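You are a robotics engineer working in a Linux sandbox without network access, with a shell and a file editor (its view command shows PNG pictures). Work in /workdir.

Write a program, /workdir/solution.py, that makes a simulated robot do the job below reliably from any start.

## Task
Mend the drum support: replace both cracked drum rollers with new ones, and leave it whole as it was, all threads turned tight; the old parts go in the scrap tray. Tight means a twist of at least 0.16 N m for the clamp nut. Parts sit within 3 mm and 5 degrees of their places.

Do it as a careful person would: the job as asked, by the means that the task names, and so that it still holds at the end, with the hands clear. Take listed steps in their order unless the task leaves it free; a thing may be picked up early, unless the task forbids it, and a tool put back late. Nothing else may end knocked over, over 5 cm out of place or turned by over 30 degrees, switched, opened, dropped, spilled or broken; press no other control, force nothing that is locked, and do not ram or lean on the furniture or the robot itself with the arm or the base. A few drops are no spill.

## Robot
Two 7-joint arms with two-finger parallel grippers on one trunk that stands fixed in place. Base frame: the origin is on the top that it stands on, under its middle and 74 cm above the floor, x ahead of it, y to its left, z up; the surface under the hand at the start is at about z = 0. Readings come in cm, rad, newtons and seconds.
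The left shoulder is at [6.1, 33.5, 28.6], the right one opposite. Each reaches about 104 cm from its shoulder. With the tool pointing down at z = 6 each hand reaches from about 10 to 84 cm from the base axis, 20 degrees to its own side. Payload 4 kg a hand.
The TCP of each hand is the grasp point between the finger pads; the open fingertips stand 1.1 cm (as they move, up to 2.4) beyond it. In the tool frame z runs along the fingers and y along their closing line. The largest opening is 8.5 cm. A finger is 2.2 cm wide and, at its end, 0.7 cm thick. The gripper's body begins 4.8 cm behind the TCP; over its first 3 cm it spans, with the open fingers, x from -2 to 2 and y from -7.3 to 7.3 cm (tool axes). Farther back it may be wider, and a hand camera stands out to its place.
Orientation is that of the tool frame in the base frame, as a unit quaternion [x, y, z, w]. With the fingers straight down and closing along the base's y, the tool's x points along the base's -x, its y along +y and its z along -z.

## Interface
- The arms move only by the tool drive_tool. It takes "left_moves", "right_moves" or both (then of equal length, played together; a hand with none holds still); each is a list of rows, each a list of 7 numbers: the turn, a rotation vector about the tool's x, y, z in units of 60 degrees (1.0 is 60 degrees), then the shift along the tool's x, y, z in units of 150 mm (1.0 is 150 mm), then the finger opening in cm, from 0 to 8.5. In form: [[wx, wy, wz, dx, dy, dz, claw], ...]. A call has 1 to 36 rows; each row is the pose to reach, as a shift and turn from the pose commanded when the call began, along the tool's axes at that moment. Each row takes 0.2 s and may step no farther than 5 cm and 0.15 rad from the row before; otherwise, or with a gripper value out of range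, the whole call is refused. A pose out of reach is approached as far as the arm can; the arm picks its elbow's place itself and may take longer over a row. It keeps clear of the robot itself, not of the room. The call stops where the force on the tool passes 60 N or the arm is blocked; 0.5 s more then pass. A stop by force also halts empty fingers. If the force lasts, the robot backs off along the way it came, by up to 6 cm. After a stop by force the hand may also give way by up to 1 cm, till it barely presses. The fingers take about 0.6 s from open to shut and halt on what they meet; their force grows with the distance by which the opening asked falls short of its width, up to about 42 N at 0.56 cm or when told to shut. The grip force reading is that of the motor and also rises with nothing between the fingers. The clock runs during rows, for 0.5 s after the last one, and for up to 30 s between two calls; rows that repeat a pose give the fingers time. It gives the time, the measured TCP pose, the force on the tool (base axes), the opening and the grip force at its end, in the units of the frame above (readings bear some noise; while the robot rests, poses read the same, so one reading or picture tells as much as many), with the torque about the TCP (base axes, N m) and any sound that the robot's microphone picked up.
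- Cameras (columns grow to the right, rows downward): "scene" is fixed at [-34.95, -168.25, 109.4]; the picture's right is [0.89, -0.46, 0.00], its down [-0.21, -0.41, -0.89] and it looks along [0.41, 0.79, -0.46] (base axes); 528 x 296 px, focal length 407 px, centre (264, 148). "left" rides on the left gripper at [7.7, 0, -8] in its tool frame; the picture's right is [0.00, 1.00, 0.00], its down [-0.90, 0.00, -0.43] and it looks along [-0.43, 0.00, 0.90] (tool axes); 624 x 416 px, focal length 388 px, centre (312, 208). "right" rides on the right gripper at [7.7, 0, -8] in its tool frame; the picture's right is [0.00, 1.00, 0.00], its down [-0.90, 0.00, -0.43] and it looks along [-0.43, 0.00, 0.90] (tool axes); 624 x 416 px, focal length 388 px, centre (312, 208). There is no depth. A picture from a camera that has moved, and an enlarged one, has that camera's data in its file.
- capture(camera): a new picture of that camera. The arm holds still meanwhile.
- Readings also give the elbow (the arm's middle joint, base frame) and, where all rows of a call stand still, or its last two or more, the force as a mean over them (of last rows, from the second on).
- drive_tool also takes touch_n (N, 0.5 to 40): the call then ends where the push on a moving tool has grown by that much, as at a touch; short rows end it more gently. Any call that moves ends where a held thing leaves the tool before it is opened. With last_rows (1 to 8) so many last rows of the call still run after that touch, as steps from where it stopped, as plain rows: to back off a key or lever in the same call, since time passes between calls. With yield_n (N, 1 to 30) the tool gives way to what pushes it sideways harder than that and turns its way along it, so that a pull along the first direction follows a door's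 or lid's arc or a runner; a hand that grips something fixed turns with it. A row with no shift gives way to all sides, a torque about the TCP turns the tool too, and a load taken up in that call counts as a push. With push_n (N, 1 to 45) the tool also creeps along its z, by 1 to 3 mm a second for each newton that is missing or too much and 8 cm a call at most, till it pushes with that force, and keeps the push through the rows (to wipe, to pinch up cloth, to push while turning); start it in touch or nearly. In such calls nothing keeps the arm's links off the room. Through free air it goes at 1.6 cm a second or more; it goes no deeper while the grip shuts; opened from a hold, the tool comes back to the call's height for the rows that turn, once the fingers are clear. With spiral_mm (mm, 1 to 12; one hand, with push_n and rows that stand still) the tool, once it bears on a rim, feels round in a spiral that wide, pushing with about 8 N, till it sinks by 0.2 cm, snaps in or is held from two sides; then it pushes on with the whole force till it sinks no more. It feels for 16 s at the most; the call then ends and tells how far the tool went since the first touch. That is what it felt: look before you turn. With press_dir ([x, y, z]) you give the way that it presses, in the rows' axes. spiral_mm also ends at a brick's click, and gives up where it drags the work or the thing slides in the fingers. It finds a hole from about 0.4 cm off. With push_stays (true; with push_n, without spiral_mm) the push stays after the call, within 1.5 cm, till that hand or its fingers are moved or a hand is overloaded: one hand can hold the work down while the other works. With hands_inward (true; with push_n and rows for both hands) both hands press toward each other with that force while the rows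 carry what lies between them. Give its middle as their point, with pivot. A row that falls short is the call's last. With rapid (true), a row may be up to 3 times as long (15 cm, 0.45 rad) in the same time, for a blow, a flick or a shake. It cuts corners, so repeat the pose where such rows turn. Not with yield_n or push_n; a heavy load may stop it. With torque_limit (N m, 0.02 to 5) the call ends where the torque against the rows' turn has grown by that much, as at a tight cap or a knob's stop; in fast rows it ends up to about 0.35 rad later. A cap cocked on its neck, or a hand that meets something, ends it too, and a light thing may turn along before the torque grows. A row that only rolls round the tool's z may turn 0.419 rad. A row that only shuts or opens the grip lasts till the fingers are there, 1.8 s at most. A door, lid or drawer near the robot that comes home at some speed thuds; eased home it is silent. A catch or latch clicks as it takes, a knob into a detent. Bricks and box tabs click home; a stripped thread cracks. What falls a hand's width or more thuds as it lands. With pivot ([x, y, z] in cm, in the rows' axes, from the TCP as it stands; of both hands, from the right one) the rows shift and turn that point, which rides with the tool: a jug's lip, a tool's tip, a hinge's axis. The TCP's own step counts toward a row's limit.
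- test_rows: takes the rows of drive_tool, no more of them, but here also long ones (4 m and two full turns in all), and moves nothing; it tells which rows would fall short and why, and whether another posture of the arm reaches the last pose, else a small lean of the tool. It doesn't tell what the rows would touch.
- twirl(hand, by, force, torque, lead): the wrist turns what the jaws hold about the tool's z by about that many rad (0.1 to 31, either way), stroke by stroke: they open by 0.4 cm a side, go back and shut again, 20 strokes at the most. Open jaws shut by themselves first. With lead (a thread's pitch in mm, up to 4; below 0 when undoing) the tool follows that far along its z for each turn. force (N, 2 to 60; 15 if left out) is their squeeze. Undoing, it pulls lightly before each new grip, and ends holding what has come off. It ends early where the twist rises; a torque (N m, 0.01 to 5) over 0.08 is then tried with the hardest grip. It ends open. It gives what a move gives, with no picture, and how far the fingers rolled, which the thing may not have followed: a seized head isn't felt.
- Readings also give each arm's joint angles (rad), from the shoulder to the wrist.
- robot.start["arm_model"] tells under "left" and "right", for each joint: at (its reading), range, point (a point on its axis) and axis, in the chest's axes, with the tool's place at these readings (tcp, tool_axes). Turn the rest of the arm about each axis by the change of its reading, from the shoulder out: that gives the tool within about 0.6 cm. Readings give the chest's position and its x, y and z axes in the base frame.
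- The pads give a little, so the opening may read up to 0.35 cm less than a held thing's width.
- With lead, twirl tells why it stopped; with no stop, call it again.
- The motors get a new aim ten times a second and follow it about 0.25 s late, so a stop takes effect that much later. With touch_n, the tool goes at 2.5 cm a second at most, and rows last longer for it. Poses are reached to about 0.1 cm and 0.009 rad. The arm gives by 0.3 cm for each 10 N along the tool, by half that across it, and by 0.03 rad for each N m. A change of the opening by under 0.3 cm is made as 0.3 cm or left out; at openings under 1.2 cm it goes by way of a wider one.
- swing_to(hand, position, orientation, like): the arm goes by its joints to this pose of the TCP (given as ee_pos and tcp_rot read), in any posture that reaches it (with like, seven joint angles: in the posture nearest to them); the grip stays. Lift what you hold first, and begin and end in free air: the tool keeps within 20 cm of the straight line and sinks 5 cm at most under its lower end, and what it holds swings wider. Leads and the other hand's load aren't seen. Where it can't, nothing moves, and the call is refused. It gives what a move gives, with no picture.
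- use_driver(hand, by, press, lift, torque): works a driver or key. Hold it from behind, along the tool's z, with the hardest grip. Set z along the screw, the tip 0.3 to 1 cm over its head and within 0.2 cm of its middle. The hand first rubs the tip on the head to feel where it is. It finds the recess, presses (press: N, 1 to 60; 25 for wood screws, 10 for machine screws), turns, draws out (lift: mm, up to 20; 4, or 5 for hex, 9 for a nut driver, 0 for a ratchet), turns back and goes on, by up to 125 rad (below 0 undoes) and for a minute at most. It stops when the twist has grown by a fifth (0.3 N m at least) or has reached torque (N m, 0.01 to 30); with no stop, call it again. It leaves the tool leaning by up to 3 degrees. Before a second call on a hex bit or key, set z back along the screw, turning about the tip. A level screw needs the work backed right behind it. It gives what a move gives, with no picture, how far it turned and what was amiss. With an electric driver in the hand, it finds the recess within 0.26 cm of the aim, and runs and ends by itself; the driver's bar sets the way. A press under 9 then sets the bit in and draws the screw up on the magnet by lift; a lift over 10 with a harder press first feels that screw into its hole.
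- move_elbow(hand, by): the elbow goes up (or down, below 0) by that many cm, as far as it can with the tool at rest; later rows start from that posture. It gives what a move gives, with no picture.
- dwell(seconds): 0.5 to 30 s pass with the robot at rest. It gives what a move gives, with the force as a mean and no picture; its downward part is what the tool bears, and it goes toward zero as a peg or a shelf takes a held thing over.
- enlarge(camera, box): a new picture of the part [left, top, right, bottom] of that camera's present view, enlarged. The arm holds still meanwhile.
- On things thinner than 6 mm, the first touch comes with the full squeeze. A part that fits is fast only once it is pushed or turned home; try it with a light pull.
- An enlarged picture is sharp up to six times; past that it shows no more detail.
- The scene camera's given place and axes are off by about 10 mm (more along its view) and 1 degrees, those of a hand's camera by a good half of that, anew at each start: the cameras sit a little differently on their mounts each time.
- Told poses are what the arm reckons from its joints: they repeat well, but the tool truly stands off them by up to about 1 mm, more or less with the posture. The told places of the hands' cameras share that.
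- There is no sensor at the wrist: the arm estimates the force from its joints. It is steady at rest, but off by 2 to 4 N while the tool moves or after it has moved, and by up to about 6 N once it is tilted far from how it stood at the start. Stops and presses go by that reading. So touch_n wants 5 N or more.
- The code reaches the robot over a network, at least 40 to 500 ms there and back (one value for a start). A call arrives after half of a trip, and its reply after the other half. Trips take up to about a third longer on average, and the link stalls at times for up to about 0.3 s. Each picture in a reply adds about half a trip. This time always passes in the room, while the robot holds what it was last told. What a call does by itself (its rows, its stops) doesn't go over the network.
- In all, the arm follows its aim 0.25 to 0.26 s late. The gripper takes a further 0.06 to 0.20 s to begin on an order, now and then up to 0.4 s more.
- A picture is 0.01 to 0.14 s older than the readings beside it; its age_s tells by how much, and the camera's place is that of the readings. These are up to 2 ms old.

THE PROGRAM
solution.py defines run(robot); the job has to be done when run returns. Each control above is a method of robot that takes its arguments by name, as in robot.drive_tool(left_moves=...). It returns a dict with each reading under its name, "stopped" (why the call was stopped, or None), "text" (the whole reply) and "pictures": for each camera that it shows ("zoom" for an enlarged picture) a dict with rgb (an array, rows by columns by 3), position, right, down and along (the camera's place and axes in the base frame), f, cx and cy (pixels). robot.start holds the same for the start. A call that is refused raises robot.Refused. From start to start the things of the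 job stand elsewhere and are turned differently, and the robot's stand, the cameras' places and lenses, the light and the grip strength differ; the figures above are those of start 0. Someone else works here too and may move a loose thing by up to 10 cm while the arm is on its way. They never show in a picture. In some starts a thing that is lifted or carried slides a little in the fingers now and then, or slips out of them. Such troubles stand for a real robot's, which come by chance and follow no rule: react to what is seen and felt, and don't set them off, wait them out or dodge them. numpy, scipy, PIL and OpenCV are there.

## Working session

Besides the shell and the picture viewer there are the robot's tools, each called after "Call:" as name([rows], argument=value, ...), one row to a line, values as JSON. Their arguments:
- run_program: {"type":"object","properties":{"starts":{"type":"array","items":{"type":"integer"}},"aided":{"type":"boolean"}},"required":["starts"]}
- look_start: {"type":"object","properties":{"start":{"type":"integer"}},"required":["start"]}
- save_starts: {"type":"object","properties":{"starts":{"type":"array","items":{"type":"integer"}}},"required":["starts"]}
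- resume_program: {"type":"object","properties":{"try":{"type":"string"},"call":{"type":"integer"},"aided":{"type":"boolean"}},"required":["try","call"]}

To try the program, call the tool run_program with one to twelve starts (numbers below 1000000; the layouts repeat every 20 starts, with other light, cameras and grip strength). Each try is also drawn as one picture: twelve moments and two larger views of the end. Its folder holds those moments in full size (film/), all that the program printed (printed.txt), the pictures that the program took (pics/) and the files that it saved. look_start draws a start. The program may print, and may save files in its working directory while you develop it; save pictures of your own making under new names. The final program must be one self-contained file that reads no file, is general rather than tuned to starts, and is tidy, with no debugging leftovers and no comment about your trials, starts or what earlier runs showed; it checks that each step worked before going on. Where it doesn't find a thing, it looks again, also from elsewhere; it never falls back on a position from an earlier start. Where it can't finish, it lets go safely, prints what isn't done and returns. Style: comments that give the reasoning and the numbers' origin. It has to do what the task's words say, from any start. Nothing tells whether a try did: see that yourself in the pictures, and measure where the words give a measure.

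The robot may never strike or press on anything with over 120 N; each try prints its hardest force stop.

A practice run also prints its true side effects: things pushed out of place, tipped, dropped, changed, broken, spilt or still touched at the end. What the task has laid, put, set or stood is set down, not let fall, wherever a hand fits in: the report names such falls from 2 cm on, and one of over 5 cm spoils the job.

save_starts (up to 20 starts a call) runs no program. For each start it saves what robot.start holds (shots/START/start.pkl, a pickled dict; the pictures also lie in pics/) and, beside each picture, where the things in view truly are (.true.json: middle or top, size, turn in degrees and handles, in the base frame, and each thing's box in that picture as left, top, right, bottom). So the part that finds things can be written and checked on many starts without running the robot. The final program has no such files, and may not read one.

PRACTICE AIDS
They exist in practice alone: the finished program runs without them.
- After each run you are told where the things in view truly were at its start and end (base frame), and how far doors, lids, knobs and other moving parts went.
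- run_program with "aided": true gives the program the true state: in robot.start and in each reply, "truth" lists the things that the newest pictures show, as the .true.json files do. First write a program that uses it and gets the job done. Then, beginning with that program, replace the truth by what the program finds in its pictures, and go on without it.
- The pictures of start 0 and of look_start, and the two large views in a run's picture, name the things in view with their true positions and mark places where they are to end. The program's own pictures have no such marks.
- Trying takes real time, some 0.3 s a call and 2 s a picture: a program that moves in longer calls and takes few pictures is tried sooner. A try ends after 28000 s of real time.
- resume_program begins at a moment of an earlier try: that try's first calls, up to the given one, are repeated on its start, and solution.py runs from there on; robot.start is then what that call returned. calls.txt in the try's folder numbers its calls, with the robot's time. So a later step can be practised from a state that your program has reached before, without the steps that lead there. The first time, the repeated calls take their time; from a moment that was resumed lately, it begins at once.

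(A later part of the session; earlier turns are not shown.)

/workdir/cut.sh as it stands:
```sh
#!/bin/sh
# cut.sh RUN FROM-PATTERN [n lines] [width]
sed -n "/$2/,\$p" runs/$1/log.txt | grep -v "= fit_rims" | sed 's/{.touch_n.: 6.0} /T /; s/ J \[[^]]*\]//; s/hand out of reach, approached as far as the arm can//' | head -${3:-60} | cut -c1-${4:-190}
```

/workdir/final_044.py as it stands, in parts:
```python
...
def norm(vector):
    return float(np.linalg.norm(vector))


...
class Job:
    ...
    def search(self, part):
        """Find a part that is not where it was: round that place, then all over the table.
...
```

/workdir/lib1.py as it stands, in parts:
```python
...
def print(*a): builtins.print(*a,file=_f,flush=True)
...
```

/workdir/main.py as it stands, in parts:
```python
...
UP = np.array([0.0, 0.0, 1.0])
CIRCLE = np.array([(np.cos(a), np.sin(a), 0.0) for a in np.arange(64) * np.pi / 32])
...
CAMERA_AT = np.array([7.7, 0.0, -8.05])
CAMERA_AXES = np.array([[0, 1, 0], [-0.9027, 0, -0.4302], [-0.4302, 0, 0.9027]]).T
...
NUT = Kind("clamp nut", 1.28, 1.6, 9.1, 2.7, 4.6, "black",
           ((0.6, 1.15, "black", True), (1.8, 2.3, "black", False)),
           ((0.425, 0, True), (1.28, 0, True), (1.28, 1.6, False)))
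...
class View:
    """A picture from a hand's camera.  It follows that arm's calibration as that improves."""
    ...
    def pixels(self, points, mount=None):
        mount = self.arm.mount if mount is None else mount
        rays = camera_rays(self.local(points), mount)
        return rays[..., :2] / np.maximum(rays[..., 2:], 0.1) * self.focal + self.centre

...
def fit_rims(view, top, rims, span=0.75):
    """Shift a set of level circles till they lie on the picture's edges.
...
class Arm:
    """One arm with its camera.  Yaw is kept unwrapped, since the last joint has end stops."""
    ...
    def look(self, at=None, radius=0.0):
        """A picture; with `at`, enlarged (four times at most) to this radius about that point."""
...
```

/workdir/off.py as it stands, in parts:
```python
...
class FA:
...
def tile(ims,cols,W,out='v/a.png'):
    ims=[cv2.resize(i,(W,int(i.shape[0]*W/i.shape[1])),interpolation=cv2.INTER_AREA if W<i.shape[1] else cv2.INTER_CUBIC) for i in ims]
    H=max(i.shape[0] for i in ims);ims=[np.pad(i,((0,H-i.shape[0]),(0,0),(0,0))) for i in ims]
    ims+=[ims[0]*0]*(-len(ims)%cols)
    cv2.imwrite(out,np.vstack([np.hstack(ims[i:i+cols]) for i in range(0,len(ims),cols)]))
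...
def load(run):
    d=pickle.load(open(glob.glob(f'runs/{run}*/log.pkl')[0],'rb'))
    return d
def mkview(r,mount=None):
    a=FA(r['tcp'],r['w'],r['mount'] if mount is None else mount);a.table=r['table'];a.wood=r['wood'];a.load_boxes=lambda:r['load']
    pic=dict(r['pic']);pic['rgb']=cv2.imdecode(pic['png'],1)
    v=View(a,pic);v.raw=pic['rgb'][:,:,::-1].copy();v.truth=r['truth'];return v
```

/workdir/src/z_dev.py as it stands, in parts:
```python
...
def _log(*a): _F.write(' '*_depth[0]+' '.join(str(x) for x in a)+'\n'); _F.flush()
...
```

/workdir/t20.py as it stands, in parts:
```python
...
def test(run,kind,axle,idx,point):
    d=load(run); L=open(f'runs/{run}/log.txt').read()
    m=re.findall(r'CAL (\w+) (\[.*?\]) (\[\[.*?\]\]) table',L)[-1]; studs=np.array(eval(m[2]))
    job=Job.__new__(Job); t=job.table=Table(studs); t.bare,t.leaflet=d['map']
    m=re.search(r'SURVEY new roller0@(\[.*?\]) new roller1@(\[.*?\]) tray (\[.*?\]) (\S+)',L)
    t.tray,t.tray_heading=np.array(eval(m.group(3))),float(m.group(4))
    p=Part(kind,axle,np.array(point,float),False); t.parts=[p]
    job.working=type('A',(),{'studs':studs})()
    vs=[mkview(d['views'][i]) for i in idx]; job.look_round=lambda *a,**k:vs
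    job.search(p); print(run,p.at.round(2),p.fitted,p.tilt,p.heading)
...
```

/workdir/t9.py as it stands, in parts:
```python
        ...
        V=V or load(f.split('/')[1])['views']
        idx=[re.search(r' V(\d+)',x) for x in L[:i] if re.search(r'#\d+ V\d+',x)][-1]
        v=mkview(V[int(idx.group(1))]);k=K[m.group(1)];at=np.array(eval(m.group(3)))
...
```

View /workdir/v/a.png

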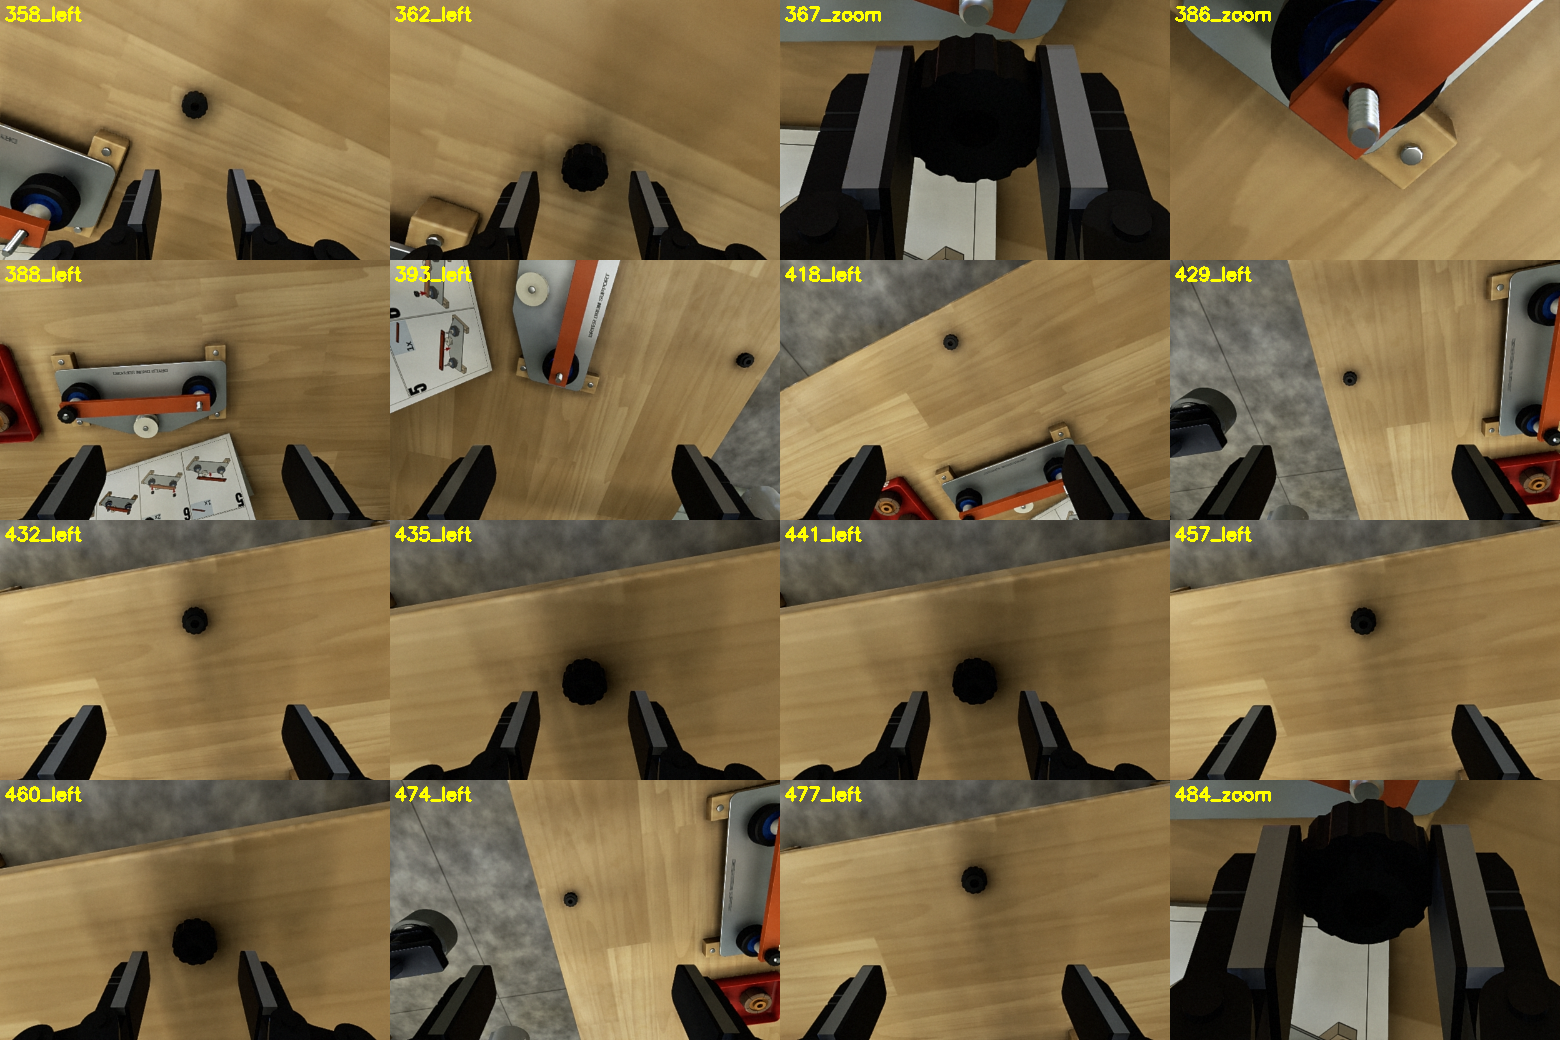

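```bash
cd /workdir; cat > src/z_peek.py <<'EOF'

# ======================= development only: a picture with the truth after every push
_drive1 = Arm.drive
def _drive2(self, target, *a, **k):
    r = _drive1(self, target, *a, **k)
    if self.part and ('push_n' in k):
        _log('REPLY', ' '.join(l for l in self.reply['text'].split('\n') if not l.startswith(('left_', 'right_', 'chest', 'clock')))[:400], 'M', self.reply[self.side + '_moment'])
        self.look()
    return r
Arm.drive = _drive2
EOF
cat main.py src/z_peek.py src/z_dev.py > solution.py; python -m py_compile solution.py; ./cut.sh 043_start61 "> bring  clamp nut1.*fit" 32 330 | tail -22
```

```text
   #386 V86 nut[41.5, 15.0, 0.8]t0
  = lies_ready  left clamp nut1@[41.47, 15.01, 0.0] [41.47, 15.01, 2.7] -> True
  #387 drive l T t 1482.9 p [41.55, 15.01, 2.82] F [-2.0, 1.0, 2.6] w 4.61 
  #388 drive l  t 1484.7 p [41.56, 15.0, 2.84] F [-1.9, 0.9, 2.8] w 2.4 
  #389 drive l  t 1488.3 p [41.53, 15.0, 16.15] F [-1.4, 0.2, -1.5] w 2.4 
 > fit  left clamp nut1@[41.47, 15.01, 0.0]
  #390 drive l  t 1490.2 p [55.15, 5.09, 16.14] F [-2.6, 2.5, 1.2] w 2.4 
   #391 V87
  = hole_in_hand  left -> [-0.07, 0.01, -1.19]
  #392 drive l  t 1492.3 p [55.11, 5.12, 16.17] F [-2.6, 1.3, 1.4] w 2.4 
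  #393 drive l T t 1494.9 p [55.18, 5.1, 13.93] F [-2.3, 0.0, 3.1] w 2.4 ['TOUCH']
  #394 drive l T t 1496.3 p [55.17, 5.1, 13.93] F [-1.9, 0.4, 2.7] w 2.4 ['TOUCH']
  #395 drive l {'push_n': 10} t 1497.6 p [55.19, 5.09, 13.93] F [-4.1, 1.8, 10.5] w 2.4 
  #396 drive l T t 1498.9 p [55.15, 5.07, 13.91] F [-2.7, 0.8, 2.5] w 2.4 ['TOUCH']
  #397 drive l T t 1500.3 p [55.22, 5.11, 13.93] F [-2.4, 0.8, 1.7] w 2.4 ['TOUCH']
  #398 drive l {'push_n': 10, 'spiral_mm': 4} t 1504.9 p [55.03, 5.04, 12.73] F [-0.7, 0.4, 1.5] w 2.4 ['the left tool went since the first touch: [-0.18, -0.04, -1.21]', 'stopped in row 3 (left hand): it sank and bears again, or is held from two sides; the commanded pose is now the measured one']
  #399 drive l  t 1506.3 p [55.02, 5.04, 12.72] F [-1.2, 0.1, 0.5] w 3.81 
  > tighten  left clamp nut1@[54.98, 5.03, 9.1]
   #400 drive l  t 1507.3 p [55.0, 5.0, 12.75] F [-2.5, -0.6, 0.6] w 3.81 
   #401 twirl l {'by': 16, 'lead': 1.25, 'force': 20, 'torque': 0.3} t 1566.7 p [55.0, 5.04, 12.43] F [-2.6, 2.0, 1.3] w 3.71 ['fingers rolled: 13.439', 'strokes: 5']
   #402 twirl l {'by': 16, 'lead': 1.25, 'force': 20, 'torque': 0.3} t 1638.6 p [54.97, 5.02, 12.14] F [-2.0, 0.7, 1.5] w 3.6 ['fingers rolled: 15.708', 'strokes: 6']
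   #403 twirl l {'by': 16, 'lead': 1.25, 'force': 20, 'torque': 0.3} t 1691.7 p [55.0, 5.09, 11.96] F [-1.9, 0.5, 1.4] w 3.6 ['fingers rolled: 8.535', 'strokes: 5', 'stopped: the twist at the wrist rose to the torque asked for']
```

Call:
run_program(starts=[115], aided=true)

```text
start 115: the program ran to its end; ended at 1602 s after 336 calls; force stops 0; side effects: none; picture: runs/045_start115/film.png
truly, at the start (base frame, cm): tie bar middle [60.0, 0.0, 8.6], turned -90.0 degrees; drum roller middle [59.2, 28.4, 1.5], turned 52.0 degrees; axle spacer middle [60.0, 10.0, 7.5], turned -90.0 degrees; drum roller middle [64.1, 40.5, 1.5], turned 112.0 degrees; axle spacer middle [60.0, -10.0, 7.5], turned -90.0 degrees; clamp nut middle [60.0, 10.0, 9.9], turned -90.0 degrees; clamp nut middle [60.0, -10.0, 9.9], turned -90.0 degrees; cracked drum roller middle [60.0, 10.0, 5.3], turned -90.0 degrees; cracked drum roller middle [60.0, -10.0, 5.3], turned -90.0 degrees; scrap top [60.0, -29.0, 0.4], turned -90.0 degrees; scrap tray middle [60.0, -29.0, 1.5], turned -90.0 degrees
truly, at the end (base frame, cm): tie bar middle [60.1, -0.1, 8.6], turned -90.0 degrees; drum roller middle [60.0, -10.0, 5.3], turned 11.0 degrees; axle spacer middle [60.0, 9.9, 7.5], turned -91.0 degrees; drum roller middle [60.0, 10.0, 5.3], turned 81.0 degrees; axle spacer middle [60.0, -10.1, 7.5], turned -89.0 degrees; clamp nut middle [60.0, 10.0, 9.9], turned 90.0 degrees; clamp nut middle [60.0, -10.0, 9.9], turned -89.0 degrees; cracked drum roller middle [56.0, -28.8, 1.9], turned -108.0 degrees; cracked drum roller middle [64.2, -29.0, 1.9], turned -108.0 degrees; scrap top [60.1, -29.0, 0.4], turned -90.0 degrees; scrap tray middle [60.1, -29.0, 1.5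], turned -90.0 degrees
Both rollers are replaced, the nuts are tight and the old rollers are in the tray.
```

```bash
cd /workdir; grep "CAL" runs/045_start115/log.txt; sed -n '/> bring  clamp nut1.*fit/,$p' runs/045_start115/log.txt | sed 's/ J \[[^]]*\]//' | head -32 | cut -c1-200; cat runs/044_start115/pics/367_zoom.json; ls runs/044_start115; grep -h -B1 "= hole_in_hand" runs/043*/log.txt | grep -c fit_rims
```

```text
 CAL right [-0.198, 0.133, -0.334, -0.005, -0.0, 0.005] [[60.0, -10.05, 11.05], [60.0, 9.97, 11.05]] table 0.06
 CAL left [0.193, -0.067, 0.166, 0.003, 0.008, 0.003] [[60.02, -10.02, 11.05], [60.01, 9.98, 11.05]] table 0.07
> bring  clamp nut1@[46.1, 19.99, 0.0] fit
 > pick  clamp nut1@[46.1, 19.99, 0.0] fit
  = plan_pick  clamp nut1@[46.1, 19.99, 0.0] fit -> (left,[46.1, 19.99, 2.7],26.34,0)
  > park  right
   #312 drive r  t 1371.1 p [29.1, -49.67, 37.96] F [-0.5, -0.2, -0.3] w 8.53 
  #313 drive l  t 1374.4 p [45.96, 20.09, 15.76] F [1.0, -0.7, -0.5] w 4.05 
  #314 drive l  t 1375.5 p [46.19, 19.94, 16.14] F [0.6, -1.3, 0.2] w 4.05 
  #315 V67
   = fit_rims V67 [46.1, 19.99, 1.6] -> ([46.04, 19.97, 1.6],0.90)
  = sight  V67 clamp nut1@[46.04, 19.97, 0.0] 13 -> True
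  #316 drive l  t 1377.7 p [46.06, 19.95, 16.1] F [1.5, -0.5, -0.7] w 4.65 
   #317 drive l {'touch_n': 6.0} t 1385.2 p [46.12, 19.93, 4.9] F [1.5, -0.8, 0.1] w 4.65 
   #318 V68 nut[46.1, 20.0, 0.8]t0
   = fit_rims V68 [46.04, 19.97, 1.6] -> ([46.01, 19.95, 1.6],0.93)
  = lies_ready  left clamp nut1@[46.04, 19.97, 0.0] [46.04, 19.97, 2.7] -> True
  #319 drive l {'touch_n': 6.0} t 1388.2 p [46.14, 19.96, 2.85] F [1.7, -1.1, 0.4] w 4.65 
  #320 drive l  t 1390.3 p [46.11, 19.89, 2.83] F [1.2, -0.8, 0.8] w 2.4 
  #321 drive l  t 1394.1 p [46.1, 19.95, 16.13] F [0.7, -0.2, -1.2] w 2.4 
 > fit  left clamp nut1@[46.04, 19.97, 0.0]
  #322 drive l  t 1396.0 p [60.08, 9.93, 16.2] F [0.5, -1.1, 0.3] w 2.4 
   #323 V69
   = fit_rims V69 [60.07, 9.92, 14.97] 1.00 -> ([60.11, 9.89, 14.97],1.02)
  = hole_in_hand  left -> [0.03, -0.04, -1.16]
  #324 drive l  t 1397.8 p [60.07, 9.93, 16.21] F [0.4, -1.2, -0.4] w 2.4 
  #325 drive l {'touch_n': 6.0} t 1401.0 p [60.0, 10.01, 12.72] F [2.2, -0.3, 0.4] w 2.4 ['TOUCH']
  #326 drive l {'touch_n': 6.0} t 1402.5 p [60.0, 10.01, 12.72] F [2.6, -0.2, 0.6] w 2.4 ['TOUCH']
  #327 drive l  t 1404.0 p [60.0, 10.02, 12.72] F [1.3, -0.1, -0.1] w 3.8 
  > tighten  left clamp nut1@[60.01, 9.98, 9.1]
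   #328 drive l  t 1405.1 p [60.05, 9.97, 12.71] F [1.3, 0.2, 0.5] w 3.8 
   #329 twirl l {'by': 16, 'lead': 1.25, 'force': 20, 'torque': 0.3} t 1477.3 p [60.01, 10.0, 12.47] F [0.9, 0.3, -1.1] w 3.73 ['fingers rolled: 16.005', 'strokes: 6']
   #330 twirl l {'by': 16, 'lead': 1.25, 'force': 20, 'torque': 0.3} t 1537.5 p [59.99, 10.05, 12.24] F [1.3, 0.6, -0.6] w 3.6 ['fingers rolled: 13.09', 'strokes: 5']
   #331 twirl l {'by': 16, 'lead': 1.25, 'force': 20, 'torque': 0.3} t 1590.1 p [60.04, 10.0, 12.07] F [1.2, -0.2, -1.6] w 3.6 ['fingers rolled: 8.552', 'strokes: 5', 'stopped: the twist at the wrist 
{"position": [52.93, 7.16, 24.09], "right": [-0.3687, 0.9295, -0.0051], "down": [0.8393, 0.3353, 0.428], "along": [0.3996, 0.1534, -0.9037], "f": 1029.1, "cx": 316.0, "cy": -89.4, "age_s": 0.084}calls.txt
film
film.png
pics
printed.txt
solution.py
84
```

```bash
cd /workdir; cat > t21.py <<'EOF'
from off import *
def fromfile(run,name,w,mount,table):
    j=json.load(open(f'runs/{run}/pics/{name}.json')); bgr=cv2.imread(f'runs/{run}/pics/{name}.png')
    pic={k:np.array(v) for k,v in j.items()}; pic['rgb']=bgr[:,:,::-1]
    tool=np.stack([pic['right'],pic['down'],pic['along']],1)@CAMERA_AXES.T
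    a=FA(pic['position']-tool@CAMERA_AT,w,np.array(mount)); a.table=table
    v=View(a,pic); v.raw=bgr; return v
def draw(v,top,kind,col,im):
    for r,d,w in kind.rims:
        for p in v.pixels(top+CIRCLE*r-d*UP): cv2.circle(im,tuple(int(x) for x in p),1,col,-1)
if __name__=='__main__':
  M=[0.193,-0.067,0.166,0.003,0.008,0.003]; ims=[]
  vs=[fromfile('044_start115',n,2.4,M,0.07) for n in ('367_zoom','484_zoom')]+[mkview(load('045_start115')['views'][69])]
  for v in vs:
    tcp=v.tcp-0.07*UP; top=tcp-1.16*UP
    s,c=fit_rims(v,top,NUT.rims,1.0); print(tcp.round(2),(s-top).round(2),round(c,2))
    fits=[fit_rims(v,top-sl*UP,NUT.rims) for sl in np.arange(-0.5,0.96,0.05)]
    print('  ',[(*(f[0]-top).round(2).tolist(),round(f[1],2)) for f in fits[::2]])
    b=max(fits,key=lambda f:f[1]); print('  best',(b[0]-top).round(2),b[1])
    im=np.clip(255*(v.raw/255.)**0.45,0,255).astype(np.uint8); draw(v,s,NUT,(0,255,0),im); draw(v,b[0],NUT,(0,0,255),im); ims.append(im[:,100:520])
  tile(ims,3,520)
EOF
python t21.py
```

```text
[60.08  9.95 15.95] [ 0.08 -0.02  0.  ] 0.92
   [(0.46, -0.34, 0.5, 0.85), (0.52, -0.38, 0.4, 0.92), (0.63, -0.35, 0.3, 0.97), (0.72, -0.33, 0.2, 1.0), (-0.01, -0.06, 0.1, 0.97), (0.08, -0.02, 0.0, 0.92), (0.18, 0.03, -0.1, 0.93), (0.26, 0.05, -0.2, 0.91), (0.32, 0.05, -0.3, 0.86), (0.38, 0.15, -0.4, 0.85), (0.56, 0.14, -0.5, 0.8), (0.66, 0.21, -0.6, 0.89), (0.74, 0.21, -0.7, 0.88), (0.76, 0.28, -0.8, 0.87), (-0.71, -0.66, -0.9, 0.88)]
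  best [ 0.72 -0.33  0.2 ] 1.004250407218933
[60.11  9.94 16.  ] [ 0.5  -0.37  0.  ] 0.87
   [(0.04, -0.48, 0.5, 0.9), (0.13, -0.46, 0.4, 0.9), (0.21, -0.44, 0.3, 0.86), (0.32, -0.4, 0.2, 0.83), (0.42, -0.36, 0.1, 0.85), (0.5, -0.37, 0.0, 0.87), (0.59, -0.34, -0.1, 0.91), (0.67, -0.31, -0.2, 0.9), (0.76, -0.3, -0.3, 0.87), (0.01, -0.02, -0.4, 0.8), (0.12, 0.01, -0.5, 0.75), (0.2, 0.06, -0.6, 0.74), (0.29, 0.09, -0.7, 0.76), (0.39, 0.14, -0.8, 0.75), (0.49, 0.15, -0.9, 0.82)]
  best [ 0.59 -0.34 -0.1 ] 0.9122623205184937
[60.08  9.93 16.13] [ 0.03 -0.04  0.  ] 1.02
   [(0.38, -0.42, 0.5, 0.91), (0.47, -0.38, 0.4, 0.93), (0.57, -0.34, 0.3, 0.94), (0.67, -0.33, 0.2, 0.97), (-0.06, -0.06, 0.1, 1.03), (0.03, -0.04, 0.0, 1.02), (0.12, 0.01, -0.1, 0.98), (0.17, 0.01, -0.2, 0.93), (0.25, 0.03, -0.3, 0.86), (0.41, 0.11, -0.4, 0.85), (0.49, 0.14, -0.5, 0.82), (0.6, 0.18, -0.6, 0.82), (0.71, 0.22, -0.7, 0.91), (0.73, 0.26, -0.8, 0.89), (-0.72, -0.69, -0.9, 0.81)]
  best [-0.06 -0.06  0.1 ] 1.0262415409088135
```

View /workdir/v/a.png

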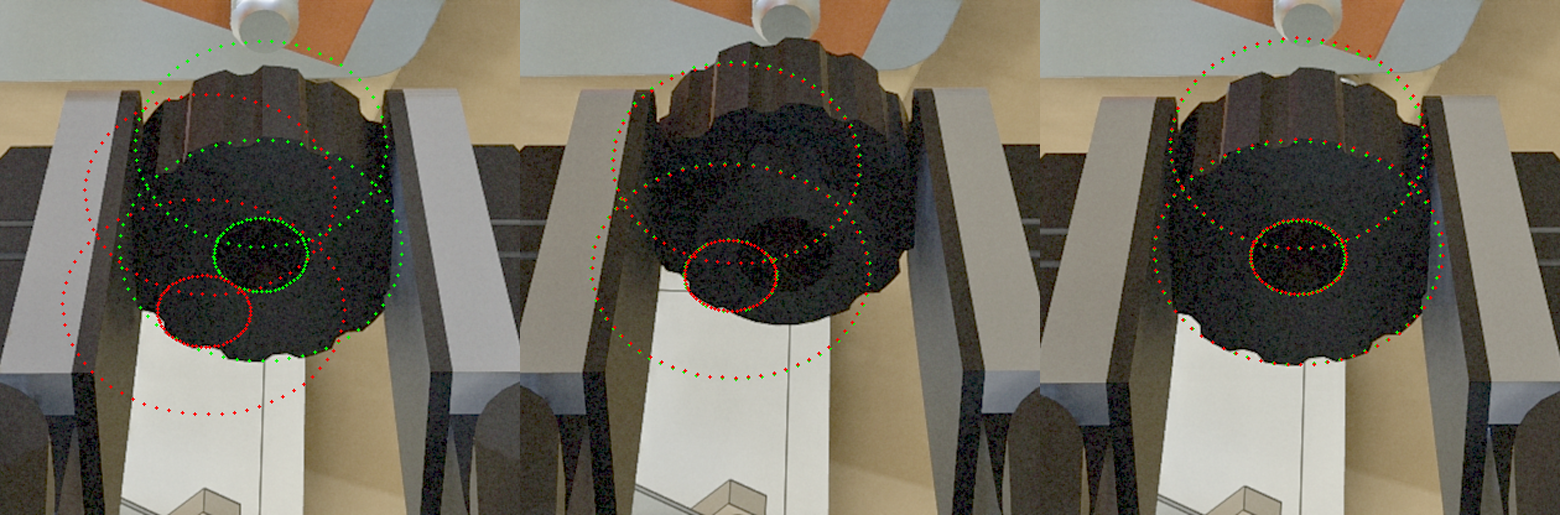

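```bash
cd /workdir; cat > solution.py <<'EOF'
def run(robot):
    print(' | '.join(l for l in robot.start['text'].split('\n') if not l.startswith(('right_', 'chest'))))
    r = robot.capture(camera='left')
    print([t for t in r['truth'] if 'nut' in t['name']])
EOF
```

```text
(no output)
```

Call:
resume_program(try="044_start115", call=336, aided=true)

```text
start 115: the program ran to its end; ended at 1456 s after 1 calls; force stops 0; side effects: dr nut0 is still touched; picture: runs/046_start115/film.png
truly, at the start (base frame, cm): tie bar middle [60.0, 0.0, 8.6], turned -90.0 degrees; drum roller middle [59.2, 28.4, 1.5], turned 52.0 degrees; axle spacer middle [60.0, 10.0, 7.5], turned -90.0 degrees; drum roller middle [64.1, 40.5, 1.5], turned 112.0 degrees; axle spacer middle [60.0, -10.0, 7.5], turned -90.0 degrees; clamp nut middle [60.0, 10.0, 9.9], turned -90.0 degrees; clamp nut middle [60.0, -10.0, 9.9], turned -90.0 degrees; cracked drum roller middle [60.0, 10.0, 5.3], turned -90.0 degrees; cracked drum roller middle [60.0, -10.0, 5.3], turned -90.0 degrees; scrap top [60.0, -29.0, 0.4], turned -90.0 degrees; scrap tray middle [60.0, -29.0, 1.5], turned -90.0 degrees
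truly, at the end (base frame, cm): tie bar middle [60.1, 0.0, 8.6], turned -90.0 degrees; drum roller middle [60.0, -10.0, 5.3], turned 18.0 degrees; axle spacer middle [60.0, 10.0, 7.5], turned -91.0 degrees; drum roller middle [60.1, 10.0, 5.3], turned 82.0 degrees; clamp nut middle [58.2, 10.7, 9.9], turned 84.0 degrees; cracked drum roller middle [55.8, -29.0, 1.9], turned -114.0 degrees; cracked drum roller middle [64.4, -28.9, 1.9], turned -100.0 degrees; scrap top [60.2, -29.0, 0.4], turned -90.0 degrees; leaflet middle [87.6, -1.3, 13.3], turned -72.0 degrees; scrap tray middle [60.2, -29.0, 1.5], turned -90.0 degrees
clock: 1455.0 | left_ee_pos: [58.15, 10.72, 11.84] | left_tcp_rot: [-0.142, 0.99, -0.001, 0.004] | left_force: [1.4, 0.5, 0.8] | left_mean force: [-0.45, 0.88, 6.87] | left_moment: [0.06, 0.33, -0.07] | left_width: 2.4 | left_grip_force: 40.6 | left_joint angles: [0.096, 0.862, -0.604, 1.312, 0.506, 1.112, 2.101] | left_elbow: [37.6, 30.59, 56.3] | left joints allow a turn about the tool's z of: [1.222, -6.109] | the left tool went since the first touch: [-0.82, 0.16, -1.52] | stopped in row 3 (left hand): it sank and bears again, or is held from two sides; the commanded pose is now the measured one
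[{'name': 'clamp nut', 'centre': [58.2, 10.7, 9.9], 'size': [2.6, 2.6, 1.6], 'yaw': 84.0, 'tilt': 1, 'foot_top_z': [9.1, 10.7]}, {'name': 'clamp nut', 'centre': [60.0, -10.0, 9.9], 'size': [2.6, 2.6, 1.6], 'yaw': -89.0, 'tilt': 0, 'foot_top_z': [9.1, 10.7]}]
```

```bash
cd /workdir; cp final_044.py solution.py; python - <<'EOF'
import re,glob,numpy as np
for f in sorted(glob.glob('runs/0[1-4]*/log.txt')):
    if f<'runs/012': continue
    L=open(f).read().split('\n'); cur=None
    for i,l in enumerate(L):
        if '> fit ' in l: cur=l.split('> fit')[1].split('@')[0].strip(); first=None; n=0
        m=re.search(r' p (\[[^]]*\])',l)
        if m and cur and 'touch_n' in l and first is None: first=np.array(eval(m.group(1)))
        if 'spiral_mm' in l and cur:
            n+=1; p=np.array(eval(m.group(1))); w=re.search(r'first touch: (\[[^]]*\])',l)
            print(f.split('/')[1],cur,n,'drift',round(float(np.linalg.norm((p-first)[:2])),2),w and w.group(1),l.split('hand): ')[-1][:42] if 'hand): ' in l else '')
EOF
```

```text
012_start25 right clamp nut0 1 drift 0.23 [-0.31, 0.09, -1.22] it sank and bears again, or is held from t
012_start25 left clamp nut1 1 drift 0.22 [-0.23, -0.07, -1.21] it sank and bears again, or is held from t
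012_start31 left new roller1 1 drift 0.11 [-0.09, 0.05, 0.0] it sank and bears again, or is held from t
012_start34 left clamp nut1 1 drift 0.23 [-0.28, -0.05, -1.21] it sank and bears again, or is held from t
012_start35 left new roller0 1 drift 0.1 [-0.08, 0.02, 0.01] it sank and bears again, or is held from t
012_start36 right spacer1 1 drift 0.08 [-0.07, -0.01, -0.98] it sank and bears again, or is held from t
012_start37 left new roller0 1 drift 0.14 [-0.05, 0.06, -4.06] it sank and bears again, or is held from t
012_start38 right tie barNone 1 drift 0.04 [-0.07, -0.08, -0.92] it sank and bears again, or is held from t
024_start23 left clamp nut1 1 drift 0.23 [0.15, 0.11, -1.2] it sank and bears again, or is held from t
024_start30 right spacer1 1 drift 0.16 [-0.05, -0.16, 0.01] it sank and bears again, or is held from t
024_start32 left spacer1 1 drift 0.05 [-0.01, 0.06, -1.06] it sank and bears again, or is held from t
024_start39 left new roller0 1 drift 0.5 [-0.45, -0.25, -3.3] it sank and bears again, or is held from t
024_start39 left new roller0 2 drift 0.53 [-0.1, 0.11, 0.0] it sank and bears again, or is held from t
024_start39 left new roller0 3 drift 0.47 [0.05, -0.07, 0.0] it sank and bears again, or is held from t
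024_start39 left new roller0 4 drift 0.49 [-0.53, -0.25, -7.32] it sank and bears again, or is held from t
024_start39 left new roller0 5 drift 0.51 [-0.09, 0.11, 0.0] it sank and bears again, or is held from t
024_start39 left new roller0 6 drift 0.49 [-0.02, 0.08, 0.0] 
024_start45 left clamp nut1 1 drift 0.23 [-0.23, -0.07, -1.21] it sank and bears again, or is held from t
042_start28 left new roller1 1 drift 0.11 [-0.06, 0.08, -0.98] it sank and bears again, or is held from t
042_start33 right spacer0 1 drift 0.14 [-0.15, 0.0, -1.11] it sank and bears again, or is held from t
042_start52 left clamp nut1 1 drift 0.32 [-0.38, -0.04, -1.2] it sank and bears again, or is held from t
043_start47 right spacer1 1 drift 0.1 [-0.03, -0.14, -1.07] it sank and bears again, or is held from t
043_start61 right spacer1 1 drift 0.12 [-0.12, 0.05, -0.04] 
043_start61 left clamp nut1 1 drift 0.16 [-0.18, -0.04, -1.21] it sank and bears again, or is held from t
043_start63 left clamp nut1 1 drift 0.12 [-0.06, 0.1, -1.15] it sank and bears again, or is held from t
043_start66 right new roller0 1 drift 0.17 [-0.12, -0.02, -4.08] it sank and bears again, or is held from t
043_start66 left new roller1 1 drift 0.17 [-0.17, 0.03, -4.06] it sank and bears again, or is held from t
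043_start70 right tie barNone 1 drift 0.21 [-0.17, 0.07, -0.92] it sank and bears again, or is held from t
```

```bash
cd /workdir; python - <<'EOF'
from off import *
import re
g=lambda im:np.clip(255*(im/255.)**0.5,0,255).astype(np.uint8)
ims=[g(cv2.imread(f'runs/044_start115/pics/{n}.png')) for n in ('355_zoom','500_zoom')]
for n in ('362_left','435_left'): ims.append(g(cv2.imread(f'runs/044_start115/pics/{n}.png'))[200:330,215:410])
# nut lying on its side in an earlier try
L=open('runs/023_start29/log.txt').read()
m=[x for x in re.findall(r'fit_outline \((.*?)\) clamp nut (\[.*?\]) -> \(0.69',L)][0]
d=load('023_start29'); p=np.array(eval(m[1]))
for i in [int(x[1:]) for x in m[0].split(',')][:5]:
    v=mkview(d['views'][i]); c=v.pixels(p).astype(int); ims.append(g(v.raw[max(c[1]-20,0):c[1]+20,max(c[0]-30,0):c[0]+30]))
tile(ims,3,480)
EOF
```

```text
(no output)
```

View /workdir/v/a.png

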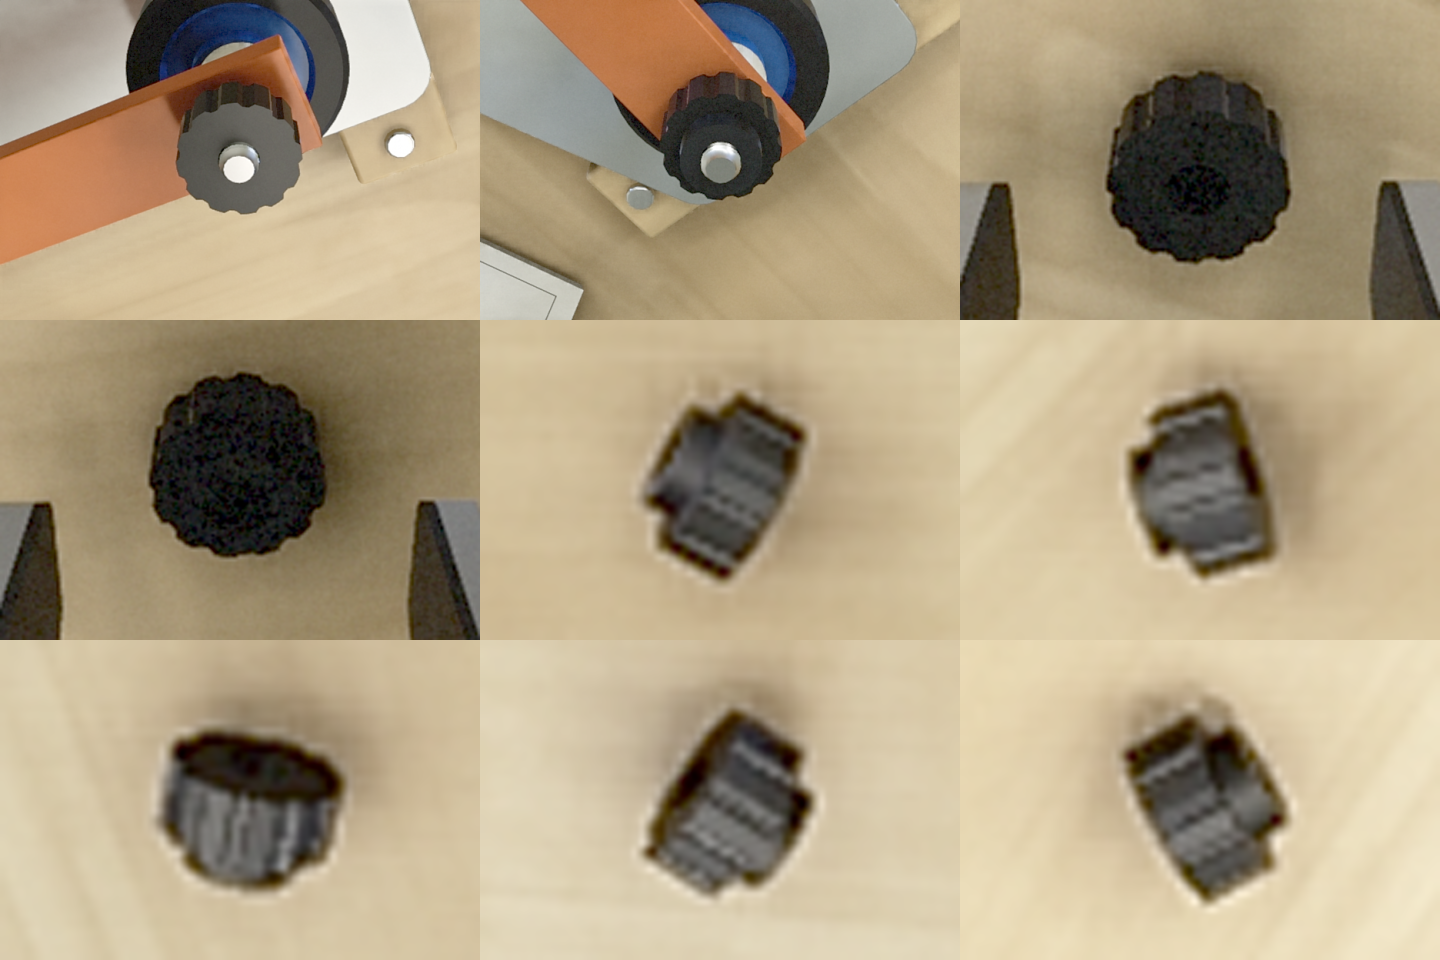

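```bash
cd /workdir; cat > t22.py <<'EOF'
from t21 import *
import re
g=lambda im:np.clip(255*(im/255.)**0.6,0,255).astype(np.uint8)
def inhand(run,pat):
    L=open(f'runs/{run}/log.txt').read().split('\n'); out=[]
    for i,l in enumerate(L):
        if re.search(r'> fit  \w+ '+pat,l):
            out.append(next(int(re.search(r' V(\d+)',x).group(1)) for x in L[i:] if re.search(r'#\d+ V\d+',x)))
    return out
ims=[]
for run,pat in (('043_start78','new roller'),('043_start66','spacer')):
    d=load(run)
    for i in inhand(run,pat)[-2:]:
        v=mkview(d['views'][i]); t=min((t for t in v.truth if 'centre' in t),key=lambda t:norm(np.array(t['centre'])-v.tcp))
        im=g(v.raw); cv2.putText(im,f"{t['name']} tilt {t['tilt']}",(4,24),0,0.8,(0,255,255),2); ims.append(im)
# head thickness and collar radius
v=mkview(load('045_start115')['views'][69]); top=np.array([60.11,9.89,14.97])
print([(round(h,2),round(fit_rims(v,top,((0.425,0,True),(1.28,0,True),(1.28,h,False)),0.1)[1],3)) for h in np.arange(0.9,1.4,0.05)])
v=fromfile('044_start115','500_zoom',8.5,[0.193,-0.067,0.166,0.003,0.008,0.003],0.07); top=np.array([60.01,9.98,10.7])
print([(round(r,2),round(fit_rims(v,top,((r,0,True),),0.05)[1],2)) for r in np.arange(0.7,1.05,0.05)])
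im=g(v.raw); 
for r,z in ((0.85,0),(1.28,0.5),(1.28,1.6)):
    for p in v.pixels(top+CIRCLE*r-z*UP): cv2.circle(im,tuple(int(x) for x in p),1,(0,255,0),-1)
ims.append(im[80:290,160:475]); tile(ims,3,500)
EOF
python t22.py
```

```text
[(np.float64(0.9), 1.022), (np.float64(0.95), 1.062), (np.float64(1.0), 1.1), (np.float64(1.05), 1.095), (np.float64(1.1), 1.167), (np.float64(1.15), 1.185), (np.float64(1.2), 1.124), (np.float64(1.25), 1.005), (np.float64(1.3), 0.98), (np.float64(1.35), 0.989)]
[(np.float64(0.7), 0.67), (np.float64(0.75), 0.58), (np.float64(0.8), 0.71), (np.float64(0.85), 0.89), (np.float64(0.9), 1.0), (np.float64(0.95), 0.97), (np.float64(1.0), 0.98), (np.float64(1.05), 0.92)]
```

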